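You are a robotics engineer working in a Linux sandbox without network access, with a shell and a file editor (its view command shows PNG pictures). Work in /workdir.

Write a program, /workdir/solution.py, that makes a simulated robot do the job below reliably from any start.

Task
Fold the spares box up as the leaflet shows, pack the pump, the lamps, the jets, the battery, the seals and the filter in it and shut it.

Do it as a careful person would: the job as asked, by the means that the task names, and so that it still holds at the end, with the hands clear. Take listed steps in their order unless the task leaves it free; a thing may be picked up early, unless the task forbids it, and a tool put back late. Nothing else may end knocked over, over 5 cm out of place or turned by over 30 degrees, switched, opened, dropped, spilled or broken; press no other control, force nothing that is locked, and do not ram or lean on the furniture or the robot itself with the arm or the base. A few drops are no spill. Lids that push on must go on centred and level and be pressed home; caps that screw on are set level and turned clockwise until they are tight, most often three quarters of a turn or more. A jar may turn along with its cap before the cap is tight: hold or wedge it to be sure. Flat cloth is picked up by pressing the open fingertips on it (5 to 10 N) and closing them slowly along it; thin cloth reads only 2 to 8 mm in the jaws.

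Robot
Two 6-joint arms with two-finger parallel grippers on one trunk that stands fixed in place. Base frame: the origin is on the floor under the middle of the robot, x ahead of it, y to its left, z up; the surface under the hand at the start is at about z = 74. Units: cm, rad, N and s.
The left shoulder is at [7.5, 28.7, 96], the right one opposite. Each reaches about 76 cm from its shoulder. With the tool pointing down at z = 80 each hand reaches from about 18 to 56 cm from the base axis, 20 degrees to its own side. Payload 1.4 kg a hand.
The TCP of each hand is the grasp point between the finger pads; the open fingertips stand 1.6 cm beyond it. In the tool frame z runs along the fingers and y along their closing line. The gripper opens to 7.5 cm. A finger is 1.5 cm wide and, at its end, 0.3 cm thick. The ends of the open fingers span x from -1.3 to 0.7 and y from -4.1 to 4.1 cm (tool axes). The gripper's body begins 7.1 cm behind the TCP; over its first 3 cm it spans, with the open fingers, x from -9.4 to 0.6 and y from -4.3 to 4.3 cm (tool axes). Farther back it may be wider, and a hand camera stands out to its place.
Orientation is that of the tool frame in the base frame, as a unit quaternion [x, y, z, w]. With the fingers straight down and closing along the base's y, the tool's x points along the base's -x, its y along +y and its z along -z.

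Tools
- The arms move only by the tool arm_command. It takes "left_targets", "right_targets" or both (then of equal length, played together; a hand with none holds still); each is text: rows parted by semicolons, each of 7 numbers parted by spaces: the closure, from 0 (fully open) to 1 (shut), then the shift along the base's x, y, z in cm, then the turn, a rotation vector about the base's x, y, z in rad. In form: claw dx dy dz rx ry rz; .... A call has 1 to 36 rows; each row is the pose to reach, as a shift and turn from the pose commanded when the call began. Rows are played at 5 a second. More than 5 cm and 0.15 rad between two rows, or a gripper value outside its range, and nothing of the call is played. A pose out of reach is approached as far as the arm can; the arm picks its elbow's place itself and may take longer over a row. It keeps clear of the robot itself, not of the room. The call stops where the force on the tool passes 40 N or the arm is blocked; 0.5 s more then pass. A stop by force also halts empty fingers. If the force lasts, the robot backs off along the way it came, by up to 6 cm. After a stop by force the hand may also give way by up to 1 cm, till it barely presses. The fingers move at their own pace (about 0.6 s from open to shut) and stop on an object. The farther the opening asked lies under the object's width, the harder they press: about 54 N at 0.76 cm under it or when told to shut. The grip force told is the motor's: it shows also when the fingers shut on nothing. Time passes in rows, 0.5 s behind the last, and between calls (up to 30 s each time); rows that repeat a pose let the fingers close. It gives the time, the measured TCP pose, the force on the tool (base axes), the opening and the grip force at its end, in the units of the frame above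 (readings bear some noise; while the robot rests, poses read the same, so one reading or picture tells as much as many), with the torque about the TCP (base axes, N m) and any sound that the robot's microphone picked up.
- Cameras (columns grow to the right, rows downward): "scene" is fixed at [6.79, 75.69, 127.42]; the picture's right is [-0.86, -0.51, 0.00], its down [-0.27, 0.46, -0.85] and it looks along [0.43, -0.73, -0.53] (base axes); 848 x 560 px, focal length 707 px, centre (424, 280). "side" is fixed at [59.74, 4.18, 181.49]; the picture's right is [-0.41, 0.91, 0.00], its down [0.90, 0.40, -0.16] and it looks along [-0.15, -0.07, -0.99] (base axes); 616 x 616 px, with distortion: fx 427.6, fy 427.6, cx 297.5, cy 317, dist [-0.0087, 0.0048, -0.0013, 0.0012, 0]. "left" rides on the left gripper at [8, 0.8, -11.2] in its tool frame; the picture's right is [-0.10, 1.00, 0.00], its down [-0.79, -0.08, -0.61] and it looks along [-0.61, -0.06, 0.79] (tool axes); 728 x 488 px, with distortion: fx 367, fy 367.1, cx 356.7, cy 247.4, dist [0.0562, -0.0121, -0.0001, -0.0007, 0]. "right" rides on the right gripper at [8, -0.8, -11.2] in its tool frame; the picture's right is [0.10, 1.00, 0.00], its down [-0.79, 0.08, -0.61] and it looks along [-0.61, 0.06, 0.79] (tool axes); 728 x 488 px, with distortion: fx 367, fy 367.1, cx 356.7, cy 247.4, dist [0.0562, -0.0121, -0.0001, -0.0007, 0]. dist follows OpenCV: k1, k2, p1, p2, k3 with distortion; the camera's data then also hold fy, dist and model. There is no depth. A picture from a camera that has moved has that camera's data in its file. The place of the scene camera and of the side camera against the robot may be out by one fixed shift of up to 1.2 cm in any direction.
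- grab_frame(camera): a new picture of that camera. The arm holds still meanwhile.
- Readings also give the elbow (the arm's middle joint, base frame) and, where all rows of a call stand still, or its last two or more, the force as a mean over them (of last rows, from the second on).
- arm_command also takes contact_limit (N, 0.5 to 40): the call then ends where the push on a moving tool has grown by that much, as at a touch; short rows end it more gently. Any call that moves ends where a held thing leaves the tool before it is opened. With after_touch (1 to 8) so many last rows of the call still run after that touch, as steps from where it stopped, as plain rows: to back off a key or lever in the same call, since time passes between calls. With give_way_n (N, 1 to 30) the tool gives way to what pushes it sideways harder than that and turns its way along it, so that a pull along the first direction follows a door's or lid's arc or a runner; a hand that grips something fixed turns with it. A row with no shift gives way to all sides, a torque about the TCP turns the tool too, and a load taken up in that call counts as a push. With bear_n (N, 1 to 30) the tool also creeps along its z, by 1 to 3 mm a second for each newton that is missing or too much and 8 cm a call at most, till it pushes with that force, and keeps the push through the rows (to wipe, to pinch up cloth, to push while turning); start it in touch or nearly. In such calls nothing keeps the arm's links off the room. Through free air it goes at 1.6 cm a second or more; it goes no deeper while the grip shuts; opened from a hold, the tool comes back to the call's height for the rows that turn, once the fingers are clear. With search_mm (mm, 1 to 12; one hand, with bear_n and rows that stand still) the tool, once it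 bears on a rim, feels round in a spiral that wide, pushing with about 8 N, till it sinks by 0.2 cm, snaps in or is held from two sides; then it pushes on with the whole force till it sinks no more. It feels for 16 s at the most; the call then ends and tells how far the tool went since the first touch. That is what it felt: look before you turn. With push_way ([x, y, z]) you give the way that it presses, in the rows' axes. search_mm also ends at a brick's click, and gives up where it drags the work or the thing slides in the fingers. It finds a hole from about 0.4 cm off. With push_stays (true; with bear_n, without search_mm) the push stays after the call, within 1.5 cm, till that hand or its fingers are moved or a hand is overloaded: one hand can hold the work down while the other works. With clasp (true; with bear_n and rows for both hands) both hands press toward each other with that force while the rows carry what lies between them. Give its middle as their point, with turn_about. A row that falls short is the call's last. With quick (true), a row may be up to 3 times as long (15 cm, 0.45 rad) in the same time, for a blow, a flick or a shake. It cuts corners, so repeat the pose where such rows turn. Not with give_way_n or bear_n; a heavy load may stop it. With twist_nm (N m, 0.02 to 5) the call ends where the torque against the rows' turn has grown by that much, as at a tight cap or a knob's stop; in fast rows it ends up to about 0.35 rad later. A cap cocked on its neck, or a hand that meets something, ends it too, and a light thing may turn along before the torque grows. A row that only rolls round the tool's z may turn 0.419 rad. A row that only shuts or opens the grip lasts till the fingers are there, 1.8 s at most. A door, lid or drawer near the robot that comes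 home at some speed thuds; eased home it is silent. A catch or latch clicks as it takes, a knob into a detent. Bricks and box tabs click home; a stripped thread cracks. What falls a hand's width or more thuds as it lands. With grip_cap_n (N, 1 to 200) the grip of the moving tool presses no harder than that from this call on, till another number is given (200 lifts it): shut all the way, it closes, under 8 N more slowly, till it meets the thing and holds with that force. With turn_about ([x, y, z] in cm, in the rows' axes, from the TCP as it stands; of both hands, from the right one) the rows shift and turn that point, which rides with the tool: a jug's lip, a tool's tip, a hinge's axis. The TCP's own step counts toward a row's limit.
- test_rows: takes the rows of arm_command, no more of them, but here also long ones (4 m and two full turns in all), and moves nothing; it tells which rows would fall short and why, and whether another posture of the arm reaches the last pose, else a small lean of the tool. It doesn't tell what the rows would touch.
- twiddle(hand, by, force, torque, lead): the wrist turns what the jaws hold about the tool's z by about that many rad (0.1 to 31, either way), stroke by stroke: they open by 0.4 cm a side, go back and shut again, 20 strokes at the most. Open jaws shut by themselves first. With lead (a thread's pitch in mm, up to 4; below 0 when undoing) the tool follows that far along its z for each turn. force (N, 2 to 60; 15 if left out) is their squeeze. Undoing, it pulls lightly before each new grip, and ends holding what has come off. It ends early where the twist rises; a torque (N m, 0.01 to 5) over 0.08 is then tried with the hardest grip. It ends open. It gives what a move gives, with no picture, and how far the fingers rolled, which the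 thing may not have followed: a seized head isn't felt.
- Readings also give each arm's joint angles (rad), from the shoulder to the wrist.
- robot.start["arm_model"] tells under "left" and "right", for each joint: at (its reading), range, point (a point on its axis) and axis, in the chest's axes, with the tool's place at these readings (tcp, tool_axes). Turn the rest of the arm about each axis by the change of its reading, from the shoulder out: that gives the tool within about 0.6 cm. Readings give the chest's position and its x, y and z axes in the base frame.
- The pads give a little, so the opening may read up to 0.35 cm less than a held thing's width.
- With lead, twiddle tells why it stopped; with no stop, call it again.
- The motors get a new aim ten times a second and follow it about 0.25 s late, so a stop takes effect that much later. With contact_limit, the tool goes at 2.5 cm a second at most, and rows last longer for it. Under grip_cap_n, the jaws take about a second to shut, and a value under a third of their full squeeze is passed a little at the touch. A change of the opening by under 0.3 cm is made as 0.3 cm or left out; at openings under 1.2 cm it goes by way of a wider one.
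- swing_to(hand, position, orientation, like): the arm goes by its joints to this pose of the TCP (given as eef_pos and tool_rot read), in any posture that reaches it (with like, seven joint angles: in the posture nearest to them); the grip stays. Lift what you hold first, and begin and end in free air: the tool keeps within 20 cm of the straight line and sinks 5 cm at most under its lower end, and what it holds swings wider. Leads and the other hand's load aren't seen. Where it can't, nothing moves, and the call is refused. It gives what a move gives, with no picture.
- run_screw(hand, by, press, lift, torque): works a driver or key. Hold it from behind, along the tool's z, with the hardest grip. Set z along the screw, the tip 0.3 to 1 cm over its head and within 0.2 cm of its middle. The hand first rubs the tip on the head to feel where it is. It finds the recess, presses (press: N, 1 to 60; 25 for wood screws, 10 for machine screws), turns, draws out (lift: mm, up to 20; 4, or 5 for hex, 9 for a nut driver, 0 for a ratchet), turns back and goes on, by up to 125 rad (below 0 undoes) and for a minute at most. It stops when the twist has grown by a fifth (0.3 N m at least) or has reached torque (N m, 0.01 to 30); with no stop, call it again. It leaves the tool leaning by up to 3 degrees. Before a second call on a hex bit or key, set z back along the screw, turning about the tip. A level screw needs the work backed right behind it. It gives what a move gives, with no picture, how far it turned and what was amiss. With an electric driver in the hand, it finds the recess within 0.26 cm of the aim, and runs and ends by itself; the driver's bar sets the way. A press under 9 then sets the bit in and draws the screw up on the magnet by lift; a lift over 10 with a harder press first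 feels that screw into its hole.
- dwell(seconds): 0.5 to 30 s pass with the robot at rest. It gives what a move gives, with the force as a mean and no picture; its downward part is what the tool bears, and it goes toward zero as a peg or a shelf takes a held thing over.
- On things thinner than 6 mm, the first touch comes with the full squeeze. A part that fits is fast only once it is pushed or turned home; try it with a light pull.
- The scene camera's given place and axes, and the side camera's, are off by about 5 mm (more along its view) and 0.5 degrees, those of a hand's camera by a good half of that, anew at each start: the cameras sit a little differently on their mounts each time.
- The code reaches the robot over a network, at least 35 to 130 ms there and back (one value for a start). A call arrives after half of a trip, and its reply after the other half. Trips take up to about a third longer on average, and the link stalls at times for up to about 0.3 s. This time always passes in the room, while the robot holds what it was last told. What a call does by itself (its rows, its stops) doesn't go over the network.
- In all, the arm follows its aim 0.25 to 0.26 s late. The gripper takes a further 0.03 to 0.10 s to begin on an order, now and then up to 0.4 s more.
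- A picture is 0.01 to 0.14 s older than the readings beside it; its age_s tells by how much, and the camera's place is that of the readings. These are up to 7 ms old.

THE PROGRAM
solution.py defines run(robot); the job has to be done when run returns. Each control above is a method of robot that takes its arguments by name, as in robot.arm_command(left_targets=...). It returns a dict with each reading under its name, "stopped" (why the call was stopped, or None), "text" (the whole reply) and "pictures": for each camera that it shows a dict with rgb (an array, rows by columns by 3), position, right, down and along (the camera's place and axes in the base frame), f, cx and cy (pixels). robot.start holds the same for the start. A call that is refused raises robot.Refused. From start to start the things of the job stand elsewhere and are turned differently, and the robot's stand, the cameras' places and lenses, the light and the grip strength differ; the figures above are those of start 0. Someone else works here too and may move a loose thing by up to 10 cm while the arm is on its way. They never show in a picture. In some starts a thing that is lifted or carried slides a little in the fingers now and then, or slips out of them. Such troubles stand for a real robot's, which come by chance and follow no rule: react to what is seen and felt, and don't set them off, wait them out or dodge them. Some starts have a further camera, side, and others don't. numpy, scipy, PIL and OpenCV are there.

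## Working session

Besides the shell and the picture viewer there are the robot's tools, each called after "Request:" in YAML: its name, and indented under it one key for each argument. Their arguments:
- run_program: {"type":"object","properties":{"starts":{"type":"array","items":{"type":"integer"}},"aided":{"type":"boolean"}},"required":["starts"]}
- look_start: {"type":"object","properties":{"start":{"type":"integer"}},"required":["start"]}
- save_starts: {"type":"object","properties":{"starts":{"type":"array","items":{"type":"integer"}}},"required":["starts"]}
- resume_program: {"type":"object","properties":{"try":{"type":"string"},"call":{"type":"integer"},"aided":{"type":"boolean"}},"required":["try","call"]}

Start 0 reads:
t: 0.0
left_eef_pos: [26.0, 8.58, 101.48]
left_tool_rot: [0.0, 1.0, -0.001, 0.003]
left_contact_force: [-0.9, -0.4, -0.4]
left_moment: [-0.01, 0.01, -0.01]
left_width: 7.5
left_grip_force: 0.1
left_joint angles: [0.721, 0.206, 0.0, 1.457, 1.473, 1.573, 0.721]
left_elbow: [11.6, 25.12, 121.81]
right_eef_pos: [35.71, -16.86, 95.15]
right_tool_rot: [0.0, 1.0, 0.004, 0.001]
right_contact_force: [-0.2, 0.4, -0.8]
right_moment: [0.0, 0.01, 0.0]
right_width: 7.5
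right_grip_force: 0.0
right_joint angles: [0.365, 0.36, 0.0, 1.511, 1.265, 1.566, 0.365]
right_elbow: [16.51, -25.99, 120.7]
chest position: [-0.01, -0.0, 96.0]
chest axes: [[1.0, -0.0002, 0.0], [0.0002, 1.0, 0.0], [0.0, 0.0, 1.0]]
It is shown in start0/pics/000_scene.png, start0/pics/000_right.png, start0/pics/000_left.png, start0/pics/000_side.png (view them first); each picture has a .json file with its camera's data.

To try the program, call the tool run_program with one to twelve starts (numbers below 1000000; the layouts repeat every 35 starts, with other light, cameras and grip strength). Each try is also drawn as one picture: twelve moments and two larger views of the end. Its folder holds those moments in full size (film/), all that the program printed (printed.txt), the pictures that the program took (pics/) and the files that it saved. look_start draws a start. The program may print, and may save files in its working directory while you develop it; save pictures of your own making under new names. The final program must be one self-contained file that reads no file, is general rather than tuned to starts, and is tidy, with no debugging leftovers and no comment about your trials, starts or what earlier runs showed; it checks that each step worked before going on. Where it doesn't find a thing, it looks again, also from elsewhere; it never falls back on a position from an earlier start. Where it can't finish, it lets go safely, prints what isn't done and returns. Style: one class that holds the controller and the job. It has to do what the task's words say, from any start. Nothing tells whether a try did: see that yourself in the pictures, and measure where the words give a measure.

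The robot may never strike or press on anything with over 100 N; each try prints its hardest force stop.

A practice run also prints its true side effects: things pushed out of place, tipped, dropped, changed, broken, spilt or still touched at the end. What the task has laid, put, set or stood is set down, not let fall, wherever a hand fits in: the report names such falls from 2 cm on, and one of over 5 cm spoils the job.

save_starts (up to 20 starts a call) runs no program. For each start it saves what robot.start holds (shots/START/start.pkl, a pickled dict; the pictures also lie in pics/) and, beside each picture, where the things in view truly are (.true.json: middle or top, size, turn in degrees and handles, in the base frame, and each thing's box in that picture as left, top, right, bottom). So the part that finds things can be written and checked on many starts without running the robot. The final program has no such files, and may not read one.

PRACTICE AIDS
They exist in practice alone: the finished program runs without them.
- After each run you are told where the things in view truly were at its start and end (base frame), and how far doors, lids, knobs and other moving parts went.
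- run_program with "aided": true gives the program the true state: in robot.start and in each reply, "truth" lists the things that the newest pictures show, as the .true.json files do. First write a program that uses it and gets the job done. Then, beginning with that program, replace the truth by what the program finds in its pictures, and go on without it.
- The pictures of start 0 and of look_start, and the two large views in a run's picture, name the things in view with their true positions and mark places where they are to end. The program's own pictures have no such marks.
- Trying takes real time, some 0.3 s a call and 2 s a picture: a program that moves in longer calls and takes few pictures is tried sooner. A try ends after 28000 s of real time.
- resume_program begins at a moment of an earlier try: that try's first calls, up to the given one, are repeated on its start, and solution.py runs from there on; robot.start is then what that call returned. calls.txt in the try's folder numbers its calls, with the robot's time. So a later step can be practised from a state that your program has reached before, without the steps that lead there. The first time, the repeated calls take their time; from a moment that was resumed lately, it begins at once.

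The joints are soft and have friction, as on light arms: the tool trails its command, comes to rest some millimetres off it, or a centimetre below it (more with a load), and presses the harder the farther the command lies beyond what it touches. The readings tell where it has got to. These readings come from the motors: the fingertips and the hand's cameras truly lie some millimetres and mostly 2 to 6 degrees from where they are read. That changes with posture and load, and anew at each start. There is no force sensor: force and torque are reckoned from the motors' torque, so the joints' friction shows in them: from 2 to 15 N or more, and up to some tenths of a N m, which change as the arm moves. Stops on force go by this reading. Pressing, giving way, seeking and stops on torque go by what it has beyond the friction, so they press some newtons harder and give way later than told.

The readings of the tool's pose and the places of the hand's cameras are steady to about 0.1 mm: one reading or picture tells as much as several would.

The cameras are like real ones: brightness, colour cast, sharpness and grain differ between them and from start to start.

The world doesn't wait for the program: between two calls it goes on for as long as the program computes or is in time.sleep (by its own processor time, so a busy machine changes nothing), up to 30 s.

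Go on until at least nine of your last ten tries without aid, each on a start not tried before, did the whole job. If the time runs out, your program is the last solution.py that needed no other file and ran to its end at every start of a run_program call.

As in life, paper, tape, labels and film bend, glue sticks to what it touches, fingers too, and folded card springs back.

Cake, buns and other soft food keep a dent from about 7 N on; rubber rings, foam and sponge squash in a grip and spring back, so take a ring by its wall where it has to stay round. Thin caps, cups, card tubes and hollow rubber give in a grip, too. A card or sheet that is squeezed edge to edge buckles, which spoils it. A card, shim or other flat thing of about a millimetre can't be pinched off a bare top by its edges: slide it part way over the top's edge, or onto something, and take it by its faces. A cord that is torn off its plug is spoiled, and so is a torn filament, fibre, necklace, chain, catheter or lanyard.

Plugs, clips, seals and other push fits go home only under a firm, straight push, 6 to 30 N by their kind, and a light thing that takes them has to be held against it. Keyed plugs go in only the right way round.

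```bash
cd /workdir; ls -laR . | head -50; for f in start0/pics/*.json; do echo $f; cat $f; echo; done; nproc; free -g; python3 -V; pip list 2>/dev/null
```

```text
.:
total 16
drwxr-xr-x  4 agent agent 4096 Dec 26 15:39 .
drwxr-xr-x 22 root  root  4096 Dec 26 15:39 ..
drwxr-xr-x  2 agent agent 4096 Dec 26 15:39 pics
drwxr-xr-x  3 agent agent 4096 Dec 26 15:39 start0

./pics:
total 8
drwxr-xr-x 2 agent agent 4096 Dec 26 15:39 .
drwxr-xr-x 4 agent agent 4096 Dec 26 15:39 ..

./start0:
total 12
drwxr-xr-x 3 agent agent 4096 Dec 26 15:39 .
drwxr-xr-x 4 agent agent 4096 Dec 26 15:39 ..
drwxr-xr-x 2 agent agent 4096 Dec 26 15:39 pics

./start0/pics:
total 2148
drwxr-xr-x 2 agent agent   4096 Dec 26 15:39 .
drwxr-xr-x 3 agent agent   4096 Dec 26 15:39 ..
-rw-r--r-- 1 agent agent    275 Jan  1  1970 000_left.json
-rw-r--r-- 1 agent agent 515315 Jan  1  1970 000_left.png
-rw-r--r-- 1 agent agent    276 Jan  1  1970 000_right.json
-rw-r--r-- 1 agent agent 454369 Jan  1  1970 000_right.png
-rw-r--r-- 1 agent agent    196 Jan  1  1970 000_scene.json
-rw-r--r-- 1 agent agent 751456 Jan  1  1970 000_scene.png
-rw-r--r-- 1 agent agent    272 Jan  1  1970 000_side.json
-rw-r--r-- 1 agent agent 447629 Jan  1  1970 000_side.png
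start0/pics/000_left.json
{"position": [18.04, 9.4, 112.54], "right": [0.0981, 0.9952, -0.0004], "down": [0.7838, -0.077, 0.6162], "along": [0.6131, -0.0608, -0.7876], "f": 367.0, "cx": 356.7, "cy": 247.4, "fy": 367.1, "dist": [0.0562, -0.0121, -0.0001, -0.0007, 0], "model": "radial", "age_s": 0.038}
start0/pics/000_right.json
{"position": [27.63, -17.77, 106.18], "right": [-0.0975, 0.9952, 0.0077], "down": [0.786, 0.0723, 0.6139], "along": [0.6104, 0.0659, -0.7893], "f": 367.0, "cx": 356.7, "cy": 247.4, "fy": 367.1, "dist": [0.0562, -0.0121, -0.0001, -0.0007, 0], "model": "radial", "age_s": 0.039}
start0/pics/000_scene.json
{"position": [6.79, 75.69, 127.42], "right": [-0.8624, -0.5063, 0.0], "down": [-0.2685, 0.4573, -0.8478], "along": [0.4292, -0.7311, -0.5303], "f": 706.7, "cx": 424.0, "cy": 280.0, "age_s": 0.089}
start0/pics/000_side.json
{"position": [59.74, 4.18, 181.49], "right": [-0.4084, 0.9128, 0.0], "down": [0.9008, 0.403, -0.1616], "along": [-0.1475, -0.066, -0.9869], "f": 427.6, "cx": 297.5, "cy": 317.0, "fy": 427.6, "dist": [-0.0087, 0.0048, -0.0013, 0.0012, 0], "model": "radial", "age_s": 0.085}
2
               total        used        free      shared  buff/cache   available
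Mem:               3           0           3           0           0           3
Swap:              0           0           0
Python 3.13.15
```

View /workdir/start0/pics/000_scene.png

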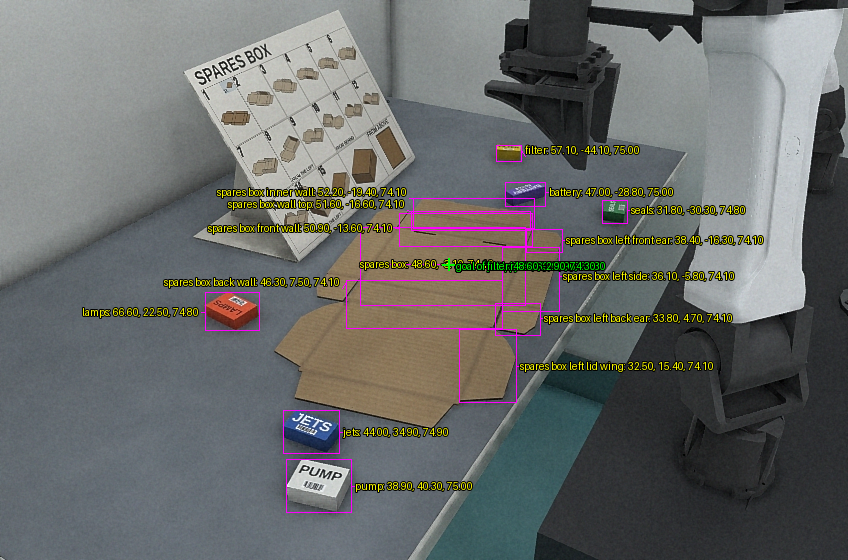

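View /workdir/start0/pics/000_right.png

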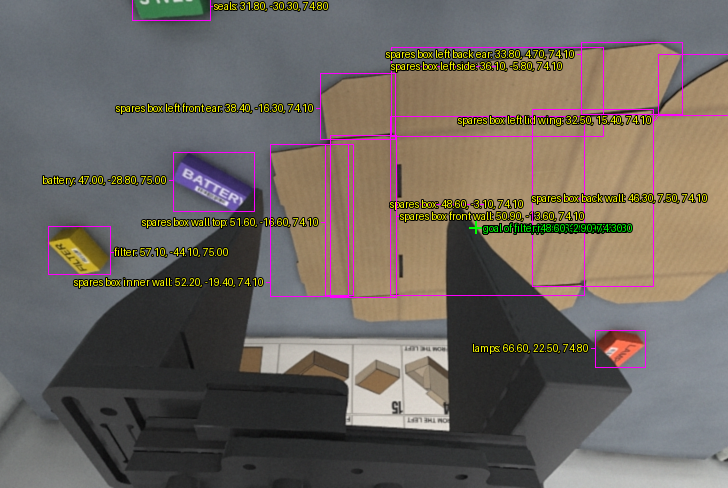

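View /workdir/start0/pics/000_left.png

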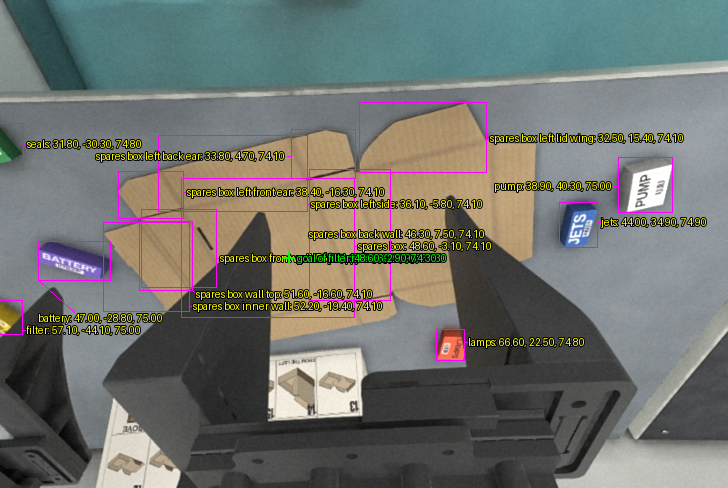

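View /workdir/start0/pics/000_side.png

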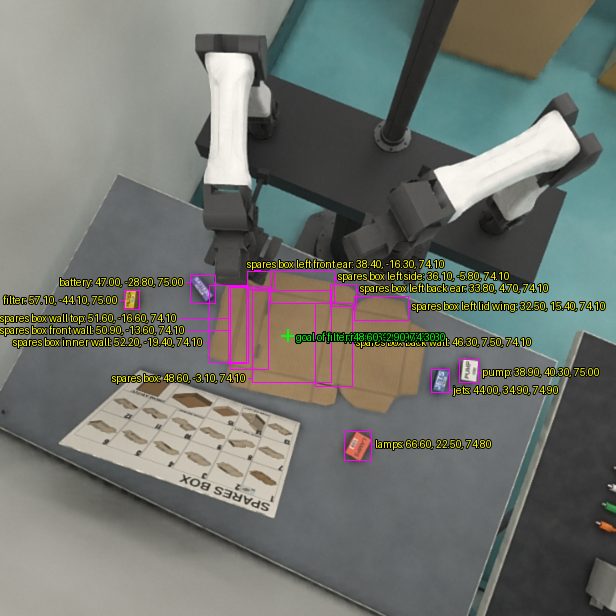

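Request:
save_starts:
  starts: [0,1,2,3,4,5,6,7,8,9,10,11,12,13,14,15,16,17,18,19]

```text
shots/0: start.pkl, pics/000_scene.true.json, pics/000_right.true.json, pics/000_left.true.json, pics/000_side.true.json
shots/1: start.pkl, pics/000_scene.true.json, pics/000_right.true.json, pics/000_left.true.json, pics/000_side.true.json
shots/2: start.pkl, pics/000_scene.true.json, pics/000_right.true.json, pics/000_left.true.json, pics/000_side.true.json
shots/3: start.pkl, pics/000_scene.true.json, pics/000_right.true.json, pics/000_left.true.json, pics/000_side.true.json
shots/4: start.pkl, pics/000_scene.true.json, pics/000_right.true.json, pics/000_left.true.json, pics/000_side.true.json
shots/5: start.pkl, pics/000_scene.true.json, pics/000_right.true.json, pics/000_left.true.json, pics/000_side.true.json
shots/6: start.pkl, pics/000_scene.true.json, pics/000_right.true.json, pics/000_left.true.json, pics/000_side.true.json
shots/7: start.pkl, pics/000_scene.true.json, pics/000_right.true.json, pics/000_left.true.json, pics/000_side.true.json
shots/8: start.pkl, pics/000_scene.true.json, pics/000_right.true.json, pics/000_left.true.json, pics/000_side.true.json
shots/9: start.pkl, pics/000_scene.true.json, pics/000_right.true.json, pics/000_left.true.json, pics/000_side.true.json
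shots/10: start.pkl, pics/000_scene.true.json, pics/000_right.true.json, pics/000_left.true.json, pics/000_side.true.json
shots/11: start.pkl, pics/000_scene.true.json, pics/000_right.true.json, pics/000_left.true.json, pics/000_side.true.json
shots/12: start.pkl, pics/000_scene.true.json, pics/000_right.true.json, pics/000_left.true.json, pics/000_side.true.json
shots/13: start.pkl, pics/000_scene.true.json, pics/000_right.true.json, pics/000_left.true.json, pics/000_side.true.json
shots/14: start.pkl, pics/000_scene.true.json, pics/000_right.true.json, pics/000_left.true.json, pics/000_side.true.json
shots/15: start.pkl, pics/000_scene.true.json, pics/000_right.true.json, pics/000_left.true.json, pics/000_side.true.json
shots/16: start.pkl, pics/000_scene.true.json, pics/000_right.true.json, pics/000_left.true.json, pics/000_side.true.json
shots/17: start.pkl, pics/000_scene.true.json, pics/000_right.true.json, pics/000_left.true.json, pics/000_side.true.json
shots/18: start.pkl, pics/000_scene.true.json, pics/000_right.true.json, pics/000_left.true.json, pics/000_side.true.json
shots/19: start.pkl, pics/000_scene.true.json, pics/000_right.true.json, pics/000_left.true.json, pics/000_side.true.json
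```

```bash
cd /workdir; ls -R shots | head -40; ls pics | head; for f in shots/0/*/*.true.json shots/0/*.true.json; do echo $f; cat $f; echo; done; python3 -c "
import numpy, scipy, cv2, PIL; print(numpy.__version__, scipy.__version__, cv2.__version__, PIL.__version__)
try:
    import matplotlib; print('mpl', matplotlib.__version__)
except Exception as e: print(e)
"
```

```text
shots:
0
1
10
11
12
13
14
15
16
17
18
19
2
3
4
5
6
7
8
9

shots/0:
pics
start.pkl

shots/0/pics:
000_left.json
000_left.png
000_left.true.json
000_right.json
000_right.png
000_right.true.json
000_scene.json
000_scene.png
000_scene.true.json
000_side.json
000_side.png
000_side.true.json

shots/0/pics/000_left.true.json
{"time_s": 0.0, "things": [{"name": "spares box", "centre": [48.6, -3.1, 74.1], "size": [20.3, 16.3, 0.3], "yaw": 12.0, "tilt": 0, "foot_top_z": [74.0, 74.3], "box": [181, 178, 354, 317]}, {"name": "pump", "centre": [38.9, 40.3, 75.0], "size": [5.0, 3.6, 2.0], "yaw": -166.0, "tilt": 0, "foot_top_z": [74.0, 76.0], "box": [618, 157, 672, 212]}, {"name": "spares box inside", "top": [48.6, -2.9, 74.3], "size": [17.6, 12.6], "yaw": 12.0}, {"name": "lamps", "centre": [66.6, 22.5, 74.8], "size": [5.6, 4.0, 1.7], "yaw": -5.0, "tilt": 0, "foot_top_z": [74.0, 75.7], "box": [436, 329, 464, 360]}, {"name": "jets", "centre": [44.0, 34.9, 74.9], "size": [5.2, 2.6, 1.8], "yaw": -174.0, "tilt": 0, "foot_top_z": [74.0, 75.8], "box": [559, 202, 597, 247]}, {"name": "battery", "centre": [47.0, -28.8, 75.0], "size": [7.0, 2.2, 2.0], "yaw": 62.0, "tilt": 0, "foot_top_z": [74.0, 76.0], "box": [38, 241, 110, 280]}, {"name": "seals", "centre": [31.8, -30.3, 74.8], "size": [4.4, 3.4, 1.7], "yaw": -78.0, "tilt": 0, "foot_top_z": [74.0, 75.7], "box": [-26, 123, 23, 169]}, {"name": "filter", "centre": [57.1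, -44.1, 75.0], "size": [4.6, 2.4, 2.1], "yaw": -160.0, "tilt": 0, "foot_top_z": [74.0, 76.1], "box": [-25, 300, 22, 334]}, {"name": "spares box left front ear", "centre": [38.4, -16.3, 74.1], "handles": [[39.9, -18.3, 74.1]], "moves": "turns", "axis": [-0.98, -0.21, 0.0], "pivot": [37.7, -13.5, 74.1], "now": -0.0, "shut_open": [90.0, 0.0], "box": [118, 171, 183, 218]}, {"name": "spares box left side", "centre": [36.1, -5.8, 74.1], "moves": "turns", "axis": [-0.21, 0.98, 0.0], "pivot": [38.7, -5.2, 74.1], "now": 0.0, "shut_open": [90.0, 0.0], "box": [158, 135, 307, 211]}, {"name": "spares box front wall", "centre": [50.9, -13.6, 74.1], "moves": "turns", "axis": [-0.98, -0.21, 0.0], "pivot": [50.4, -11.0, 74.1], "now": -0.0, "shut_open": [90.0, 0.0], "box": [141, 209, 216, 287]}, {"name": "spares box wall top", "centre": [51.6, -16.6, 74.1], "moves": "turns", "axis": [-0.98, -0.21, 0.0], "pivot": [51.5, -16.2, 74.1], "now": -0.0, "shut_open": [90.0, 0.0], "box": [139, 221, 192, 290]}, {"name": "spares box inner wall", "centre": [52.2, -19.4, 74.1], "handles": [[52.6, -21.2, 74.1]], "moves": "turns", "axis": [-0.98, -0.21, 0.0], "pivot": [51.6, -16.9, 74.1], "now": -0.0, "shut_open": [90.0, 0.0], "box": [103, 222, 189, 311]}, {"name": "spares box left back ear", "centre": [33.8, 4.7, 74.1], "handles": [[34.3, 7.1, 74.1]], "moves": "turns", "axis": [0.98, 0.21, 0.0], "pivot": [34.3, 1.8, 74.1], "now": 0.0, "shut_open": [90.0, 0.0], "box": [291, 129, 355, 178]}, {"name": "spares box left lid wing", "centre": [32.5, 15.4, 74.1], "handles": [[30.6, 16.2, 74.1]], "moves": "turns", "axis": [-0.21, 0.98, 0.0], "pivot": [34.6, 15.5, 74.1], "now": 0.0, "shut_open": [90.0, 0.0], "box": [359, 102, 486, 172]}, {"name": "spares box back wall", "centre": [46.3, 7.5, 74.1], "moves": "turns",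 "axis": [0.98, 0.21, 0.0], "pivot": [46.9, 4.9, 74.1], "now": -0.0, "shut_open": [90.0, 0.0], "box": [309, 169, 390, 300]}]}
shots/0/pics/000_right.true.json
{"time_s": 0.0, "things": [{"name": "spares box", "centre": [48.6, -3.1, 74.1], "size": [20.3, 16.3, 0.3], "yaw": 12.0, "tilt": 0, "foot_top_z": [74.0, 74.3], "box": [390, 116, 584, 295]}, {"name": "pump", "centre": [38.9, 40.3, 75.0], "size": [5.0, 3.6, 2.0], "yaw": -166.0, "tilt": 0, "foot_top_z": [74.0, 76.0]}, {"name": "spares box inside", "top": [48.6, -2.9, 74.3], "size": [17.6, 12.6], "yaw": 12.0}, {"name": "lamps", "centre": [66.6, 22.5, 74.8], "size": [5.6, 4.0, 1.7], "yaw": -5.0, "tilt": 0, "foot_top_z": [74.0, 75.7], "box": [595, 330, 645, 367]}, {"name": "jets", "centre": [44.0, 34.9, 74.9], "size": [5.2, 2.6, 1.8], "yaw": -174.0, "tilt": 0, "foot_top_z": [74.0, 75.8]}, {"name": "battery", "centre": [47.0, -28.8, 75.0], "size": [7.0, 2.2, 2.0], "yaw": 62.0, "tilt": 0, "foot_top_z": [74.0, 76.0], "box": [173, 152, 254, 211]}, {"name": "seals", "centre": [31.8, -30.3, 74.8], "size": [4.4, 3.4, 1.7], "yaw": -78.0, "tilt": 0, "foot_top_z": [74.0, 75.7], "box": [132, -5, 210, 20]}, {"name": "filter", "centre": [57.1, -44.1, 75.0], "size": [4.6, 2.4, 2.1], "yaw": -160.0, "tilt": 0, "foot_top_z": [74.0, 76.1], "box": [48, 226, 110, 274]}, {"name": "spares box left front ear", "centre": [38.4, -16.3, 74.1], "handles": [[39.9, -18.3, 74.1]], "moves": "turns", "axis": [-0.98, -0.21, 0.0], "pivot": [37.7, -13.5, 74.1], "now": -0.0, "shut_open": [90.0, 0.0], "box": [320, 73, 395, 139]}, {"name": "spares box left side", "centre": [36.1, -5.8, 74.1], "moves": "turns", "axis": [-0.21, 0.98, 0.0], "pivot": [38.7, -5.2, 74.1], "now": 0.0, "shut_open": [90.0, 0.0], "box": [391, 47, 603, 136]}, {"name": "spares box front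 wall", "centre": [50.9, -13.6, 74.1], "moves": "turns", "axis": [-0.98, -0.21, 0.0], "pivot": [50.4, -11.0, 74.1], "now": -0.0, "shut_open": [90.0, 0.0], "box": [330, 135, 396, 297]}, {"name": "spares box wall top", "centre": [51.6, -16.6, 74.1], "moves": "turns", "axis": [-0.98, -0.21, 0.0], "pivot": [51.5, -16.2, 74.1], "now": -0.0, "shut_open": [90.0, 0.0], "box": [325, 144, 353, 295]}, {"name": "spares box inner wall", "centre": [52.2, -19.4, 74.1], "handles": [[52.6, -21.2, 74.1]], "moves": "turns", "axis": [-0.98, -0.21, 0.0], "pivot": [51.6, -16.9, 74.1], "now": -0.0, "shut_open": [90.0, 0.0], "box": [270, 144, 348, 296]}, {"name": "spares box left back ear", "centre": [33.8, 4.7, 74.1], "handles": [[34.3, 7.1, 74.1]], "moves": "turns", "axis": [0.98, 0.21, 0.0], "pivot": [34.3, 1.8, 74.1], "now": 0.0, "shut_open": [90.0, 0.0], "box": [581, 42, 682, 114]}, {"name": "spares box left lid wing", "centre": [32.5, 15.4, 74.1], "handles": [[30.6, 16.2, 74.1]], "moves": "turns", "axis": [-0.21, 0.98, 0.0], "pivot": [34.6, 15.5, 74.1], "now": 0.0, "shut_open": [90.0, 0.0], "box": [658, 54, 739, 115]}, {"name": "spares box back wall", "centre": [46.3, 7.5, 74.1], "moves": "turns", "axis": [0.98, 0.21, 0.0], "pivot": [46.9, 4.9, 74.1], "now": -0.0, "shut_open": [90.0, 0.0], "box": [532, 109, 653, 286]}]}
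shots/0/pics/000_scene.true.json
{"time_s": 0.0, "things": [{"name": "spares box", "centre": [48.6, -3.1, 74.1], "size": [20.3, 16.3, 0.3], "yaw": 12.0, "tilt": 0, "foot_top_z": [74.0, 74.3], "box": [360, 227, 525, 305]}, {"name": "pump", "centre": [38.9, 40.3, 75.0], "size": [5.0, 3.6, 2.0], "yaw": -166.0, "tilt": 0, "foot_top_z": [74.0, 76.0], "box": [286, 459, 351, 512]}, {"name": "spares box inside", "top": [48.6, -2.9, 74.3], "size": [17.6, 12.6], "yaw": 12.0}, {"name": "lamps", "centre": [66.6, 22.5, 74.8], "size": [5.6, 4.0, 1.7], "yaw": -5.0, "tilt": 0, "foot_top_z": [74.0, 75.7], "box": [205, 292, 259, 330]}, {"name": "jets", "centre": [44.0, 34.9, 74.9], "size": [5.2, 2.6, 1.8], "yaw": -174.0, "tilt": 0, "foot_top_z": [74.0, 75.8], "box": [283, 410, 339, 453]}, {"name": "battery", "centre": [47.0, -28.8, 75.0], "size": [7.0, 2.2, 2.0], "yaw": 62.0, "tilt": 0, "foot_top_z": [74.0, 76.0], "box": [505, 182, 545, 206]}, {"name": "seals", "centre": [31.8, -30.3, 74.8], "size": [4.4, 3.4, 1.7], "yaw": -78.0, "tilt": 0, "foot_top_z": [74.0, 75.7], "box": [602, 200, 627, 223]}, {"name": "filter", "centre": [57.1, -44.1, 75.0], "size": [4.6, 2.4, 2.1], "yaw": -160.0, "tilt": 0, "foot_top_z": [74.0, 76.1], "box": [496, 145, 521, 161]}, {"name": "spares box left front ear", "centre": [38.4, -16.3, 74.1], "handles": [[39.9, -18.3, 74.1]], "moves": "turns", "axis": [-0.98, -0.21, 0.0], "pivot": [37.7, -13.5, 74.1], "now": -0.0, "shut_open": [90.0, 0.0], "box": [526, 229, 562, 252]}, {"name": "spares box left side", "centre": [36.1, -5.8, 74.1], "moves": "turns", "axis": [-0.21, 0.98, 0.0], "pivot": [38.7, -5.2, 74.1], "now": 0.0, "shut_open": [90.0, 0.0], "box": [502, 247, 559, 311]}, {"name": "spares box front wall", "centre": [50.9, -13.6, 74.1], "moves": "turns", "axis":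 [-0.98, -0.21, 0.0], "pivot": [50.4, -11.0, 74.1], "now": -0.0, "shut_open": [90.0, 0.0], "box": [399, 213, 532, 246]}, {"name": "spares box wall top", "centre": [51.6, -16.6, 74.1], "moves": "turns", "axis": [-0.98, -0.21, 0.0], "pivot": [51.5, -16.2, 74.1], "now": -0.0, "shut_open": [90.0, 0.0], "box": [411, 211, 530, 230]}, {"name": "spares box inner wall", "centre": [52.2, -19.4, 74.1], "handles": [[52.6, -21.2, 74.1]], "moves": "turns", "axis": [-0.98, -0.21, 0.0], "pivot": [51.6, -16.9, 74.1], "now": -0.0, "shut_open": [90.0, 0.0], "box": [413, 198, 534, 228]}, {"name": "spares box left back ear", "centre": [33.8, 4.7, 74.1], "handles": [[34.3, 7.1, 74.1]], "moves": "turns", "axis": [0.98, 0.21, 0.0], "pivot": [34.3, 1.8, 74.1], "now": 0.0, "shut_open": [90.0, 0.0], "box": [495, 303, 540, 335]}, {"name": "spares box left lid wing", "centre": [32.5, 15.4, 74.1], "handles": [[30.6, 16.2, 74.1]], "moves": "turns", "axis": [-0.21, 0.98, 0.0], "pivot": [34.6, 15.5, 74.1], "now": 0.0, "shut_open": [90.0, 0.0], "box": [459, 329, 516, 402]}, {"name": "spares box back wall", "centre": [46.3, 7.5, 74.1], "moves": "turns", "axis": [0.98, 0.21, 0.0], "pivot": [46.9, 4.9, 74.1], "now": -0.0, "shut_open": [90.0, 0.0], "box": [346, 280, 502, 328]}]}
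shots/0/pics/000_side.true.json
{"time_s": 0.0, "things": [{"name": "spares box", "centre": [48.6, -3.1, 74.1], "size": [20.3, 16.3, 0.3], "yaw": 12.0, "tilt": 0, "foot_top_z": [74.0, 74.3], "box": [252, 290, 331, 382]}, {"name": "pump", "centre": [38.9, 40.3, 75.0], "size": [5.0, 3.6, 2.0], "yaw": -166.0, "tilt": 0, "foot_top_z": [74.0, 76.0], "box": [459, 359, 478, 382]}, {"name": "spares box inside", "top": [48.6, -2.9, 74.3], "size": [17.6, 12.6], "yaw": 12.0}, {"name": "lamps", "centre": [66.6, 22.5, 74.8], "size": [5.6, 4.0, 1.7], "yaw": -5.0, "tilt": 0, "foot_top_z": [74.0, 75.7], "box": [344, 431, 371, 460]}, {"name": "jets", "centre": [44.0, 34.9, 74.9], "size": [5.2, 2.6, 1.8], "yaw": -174.0, "tilt": 0, "foot_top_z": [74.0, 75.8], "box": [431, 369, 449, 392]}, {"name": "battery", "centre": [47.0, -28.8, 75.0], "size": [7.0, 2.2, 2.0], "yaw": 62.0, "tilt": 0, "foot_top_z": [74.0, 76.0], "box": [190, 275, 215, 303]}, {"name": "seals", "centre": [31.8, -30.3, 74.8], "size": [4.4, 3.4, 1.7], "yaw": -78.0, "tilt": 0, "foot_top_z": [74.0, 75.7]}, {"name": "filter", "centre": [57.1, -44.1, 75.0], "size": [4.6, 2.4, 2.1], "yaw": -160.0, "tilt": 0, "foot_top_z": [74.0, 76.1], "box": [124, 290, 139, 309]}, {"name": "spares box left front ear", "centre": [38.4, -16.3, 74.1], "handles": [[39.9, -18.3, 74.1]], "moves": "turns", "axis": [-0.98, -0.21, 0.0], "pivot": [37.7, -13.5, 74.1], "now": -0.0, "shut_open": [90.0, 0.0], "box": [247, 271, 274, 289]}, {"name": "spares box left side", "centre": [36.1, -5.8, 74.1], "moves": "turns", "axis": [-0.21, 0.98, 0.0], "pivot": [38.7, -5.2, 74.1], "now": 0.0, "shut_open": [90.0, 0.0], "box": [270, 271, 334, 303]}, {"name": "spares box front wall", "centre": [50.9, -13.6, 74.1], "moves": "turns", "axis": [-0.98, -0.21, 0.0], "pivot":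 [50.4, -11.0, 74.1], "now": -0.0, "shut_open": [90.0, 0.0], "box": [230, 286, 268, 369]}, {"name": "spares box wall top", "centre": [51.6, -16.6, 74.1], "moves": "turns", "axis": [-0.98, -0.21, 0.0], "pivot": [51.5, -16.2, 74.1], "now": -0.0, "shut_open": [90.0, 0.0], "box": [228, 287, 248, 363]}, {"name": "spares box inner wall", "centre": [52.2, -19.4, 74.1], "handles": [[52.6, -21.2, 74.1]], "moves": "turns", "axis": [-0.98, -0.21, 0.0], "pivot": [51.6, -16.9, 74.1], "now": -0.0, "shut_open": [90.0, 0.0], "box": [209, 285, 246, 362]}, {"name": "spares box left back ear", "centre": [33.8, 4.7, 74.1], "handles": [[34.3, 7.1, 74.1]], "moves": "turns", "axis": [0.98, 0.21, 0.0], "pivot": [34.3, 1.8, 74.1], "now": 0.0, "shut_open": [90.0, 0.0], "box": [330, 284, 356, 306]}, {"name": "spares box left lid wing", "centre": [32.5, 15.4, 74.1], "handles": [[30.6, 16.2, 74.1]], "moves": "turns", "axis": [-0.21, 0.98, 0.0], "pivot": [34.6, 15.5, 74.1], "now": 0.0, "shut_open": [90.0, 0.0], "box": [354, 296, 408, 320]}, {"name": "spares box back wall", "centre": [46.3, 7.5, 74.1], "moves": "turns", "axis": [0.98, 0.21, 0.0], "pivot": [46.9, 4.9, 74.1], "now": -0.0, "shut_open": [90.0, 0.0], "box": [315, 303, 352, 386]}]}
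shots/0/*.true.json

2.3.5 1.16.1 4.12.0 12.3.0
No module named 'matplotlib'cat: 'shots/0/*.true.json': No such file or directory
```

Request:
save_starts:
  starts: [20,21,22,23,24,25,26,27,28,29,30,31,32,33,34,35,36,37,38,39]

```text
shots/20: start.pkl, pics/000_scene.true.json, pics/000_right.true.json, pics/000_left.true.json, pics/000_side.true.json
shots/21: start.pkl, pics/000_scene.true.json, pics/000_right.true.json, pics/000_left.true.json, pics/000_side.true.json
shots/22: start.pkl, pics/000_scene.true.json, pics/000_right.true.json, pics/000_left.true.json, pics/000_side.true.json
shots/23: start.pkl, pics/000_scene.true.json, pics/000_right.true.json, pics/000_left.true.json, pics/000_side.true.json
shots/24: start.pkl, pics/000_scene.true.json, pics/000_right.true.json, pics/000_left.true.json, pics/000_side.true.json
shots/25: start.pkl, pics/000_scene.true.json, pics/000_right.true.json, pics/000_left.true.json, pics/000_side.true.json
shots/26: start.pkl, pics/000_scene.true.json, pics/000_right.true.json, pics/000_left.true.json, pics/000_side.true.json
shots/27: start.pkl, pics/000_scene.true.json, pics/000_right.true.json, pics/000_left.true.json, pics/000_side.true.json
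shots/28: start.pkl, pics/000_scene.true.json, pics/000_right.true.json, pics/000_left.true.json, pics/000_side.true.json
shots/29: start.pkl, pics/000_scene.true.json, pics/000_right.true.json, pics/000_left.true.json, pics/000_side.true.json
shots/30: start.pkl, pics/000_scene.true.json, pics/000_right.true.json, pics/000_left.true.json, pics/000_side.true.json
shots/31: start.pkl, pics/000_scene.true.json, pics/000_right.true.json, pics/000_left.true.json, pics/000_side.true.json
shots/32: start.pkl, pics/000_scene.true.json, pics/000_right.true.json, pics/000_left.true.json, pics/000_side.true.json
shots/33: start.pkl, pics/000_scene.true.json, pics/000_right.true.json, pics/000_left.true.json, pics/000_side.true.json
shots/34: start.pkl, pics/000_scene.true.json, pics/000_right.true.json, pics/000_left.true.json, pics/000_side.true.json
shots/35: start.pkl, pics/000_scene.true.json, pics/000_right.true.json, pics/000_left.true.json, pics/000_side.true.json
shots/36: start.pkl, pics/000_scene.true.json, pics/000_right.true.json, pics/000_left.true.json, pics/000_side.true.json
shots/37: start.pkl, pics/000_scene.true.json, pics/000_right.true.json, pics/000_left.true.json, pics/000_side.true.json
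shots/38: start.pkl, pics/000_scene.true.json, pics/000_right.true.json, pics/000_left.true.json, pics/000_side.true.json
shots/39: start.pkl, pics/000_scene.true.json, pics/000_right.true.json, pics/000_left.true.json, pics/000_side.true.json
```

```bash
cd /workdir; python3 -c "
import pickle, json, numpy as np
s=pickle.load(open('shots/0/start.pkl','rb'))
for k,v in s.items():
    if k=='pictures':
        for c,p in v.items(): print(c,{a:(b.shape if hasattr(b,'shape') else b) for a,b in p.items()})
    else: print(k,':',v)
"
```

```text
stopped : None
text : t: 0.0
left_eef_pos: [26.0, 8.58, 101.48]
left_tool_rot: [0.0, 1.0, -0.001, 0.003]
left_contact_force: [-0.9, -0.4, -0.4]
left_moment: [-0.01, 0.01, -0.01]
left_width: 7.5
left_grip_force: 0.1
left_joint angles: [0.721, 0.206, 0.0, 1.457, 1.473, 1.573, 0.721]
left_elbow: [11.6, 25.12, 121.81]
right_eef_pos: [35.71, -16.86, 95.15]
right_tool_rot: [0.0, 1.0, 0.004, 0.001]
right_contact_force: [-0.2, 0.4, -0.8]
right_moment: [0.0, 0.01, 0.0]
right_width: 7.5
right_grip_force: 0.0
right_joint angles: [0.365, 0.36, 0.0, 1.511, 1.265, 1.566, 0.365]
right_elbow: [16.51, -25.99, 120.7]
chest position: [-0.01, -0.0, 96.0]
chest axes: [[1.0, -0.0002, 0.0], [0.0002, 1.0, 0.0], [0.0, 0.0, 1.0]]
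t : 0.0
left_eef_pos : [26.0, 8.58, 101.48]
left_tool_rot : [0.0, 1.0, -0.001, 0.003]
left_contact_force : [-0.9, -0.4, -0.4]
left_moment : [-0.01, 0.01, -0.01]
left_width : 7.5
left_grip_force : 0.1
left_joint angles : [0.721, 0.206, 0.0, 1.457, 1.473, 1.573, 0.721]
left_elbow : [11.6, 25.12, 121.81]
right_eef_pos : [35.71, -16.86, 95.15]
right_tool_rot : [0.0, 1.0, 0.004, 0.001]
right_contact_force : [-0.2, 0.4, -0.8]
right_moment : [0.0, 0.01, 0.0]
right_width : 7.5
right_grip_force : 0.0
right_joint angles : [0.365, 0.36, 0.0, 1.511, 1.265, 1.566, 0.365]
right_elbow : [16.51, -25.99, 120.7]
chest position : [-0.01, -0.0, 96.0]
chest axes : [[1.0, -0.0002, 0.0], [0.0002, 1.0, 0.0], [0.0, 0.0, 1.0]]
scene {'position': (3,), 'right': (3,), 'down': (3,), 'along': (3,), 'f': 706.7, 'cx': 424.0, 'cy': 280.0, 'age_s': 0.089, 'rgb': (560, 848, 3)}
right {'position': (3,), 'right': (3,), 'down': (3,), 'along': (3,), 'f': 367.0, 'cx': 356.7, 'cy': 247.4, 'fy': 367.1, 'dist': (5,), 'model': 'radial', 'age_s': 0.039, 'rgb': (488, 728, 3)}
left {'position': (3,), 'right': (3,), 'down': (3,), 'along': (3,), 'f': 367.0, 'cx': 356.7, 'cy': 247.4, 'fy': 367.1, 'dist': (5,), 'model': 'radial', 'age_s': 0.038, 'rgb': (488, 728, 3)}
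side {'position': (3,), 'right': (3,), 'down': (3,), 'along': (3,), 'f': 427.6, 'cx': 297.5, 'cy': 317.0, 'fy': 427.6, 'dist': (5,), 'model': 'radial', 'age_s': 0.085, 'rgb': (616, 616, 3)}
arm_model : {'left': {'at': [0.72065, 0.20612, 0.0, 1.45787, 1.47219, 1.57237, 0.7203], 'range': [[-2.58309, 3.01942], [-1.53589, 2.05949], [0.0, 0.0], [0.03491, 3.05433], [-1.53589, 1.53589], [0.03491, 3.10669], [-2.05949, 2.05949]], 'point': [[6.0, 30.0, -4.09], [7.5, 28.68, 0.0], [7.5, 28.68, 0.0], [11.56, 25.11, 25.84], [30.31, 8.65, 29.53], [33.31, 6.02, 22.15], [30.36, 8.61, 18.6]], 'axis': [[0.0, 0.0, -1.0], [0.6599, 0.7514, 0.0], [0.0, 0.0, 0.0], [0.6599, 0.7514, 0.0], [0.6599, 0.7514, 0.0], [0.7514, -0.6599, 0.0052], [-0.0049, 0.0023, 1.0]], 'slides': [False, False, False, False, False, False, False], 'tcp': [26.02, 8.59, 5.48], 'tool_axes': [[-1.0, 0.0004, -0.0049], [0.0004, 1.0, -0.0023], [0.0049, -0.0023, -1.0]]}, 'right': {'at': [0.3653, 0.35954, 0.0, 1.51215, 1.26624, 1.56521, 0.36512], 'range': [[-2.58309, 3.01942], [-1.53589, 2.05949], [0.0, 0.0], [0.03491, 3.05433], [-1.53589, 1.53589], [0.03491, 3.10669], [-2.05949, 2.05949]], 'point': [[6.0, -30.0, -4.09], [7.87, -29.28, 0.0], [7.87, -29.28, 0.0], [16.54, -25.96, 24.71], [40.06, -16.97, 23.18], [43.78, -15.55, 15.79], [40.09, -16.94, 12.25]], 'axis': [[0.0, 0.0, 1.0], [-0.3572, 0.934, 0.0], [0.0, 0.0, 0.0], [-0.3572, 0.934, 0.0], [-0.3572, 0.934, 0.0], [-0.934, -0.3572, -0.0037], [0.0014, 0.0065, -1.0]], 'slides': [False, False, False, False, False, False, False], 'tcp': [35.71, -16.86, -0.86], 'tool_axes': [[-1.0, -0.0002, -0.0014], [-0.0002, 1.0, 0.0065], [0.0014, 0.0065, -1.0]]}}
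```

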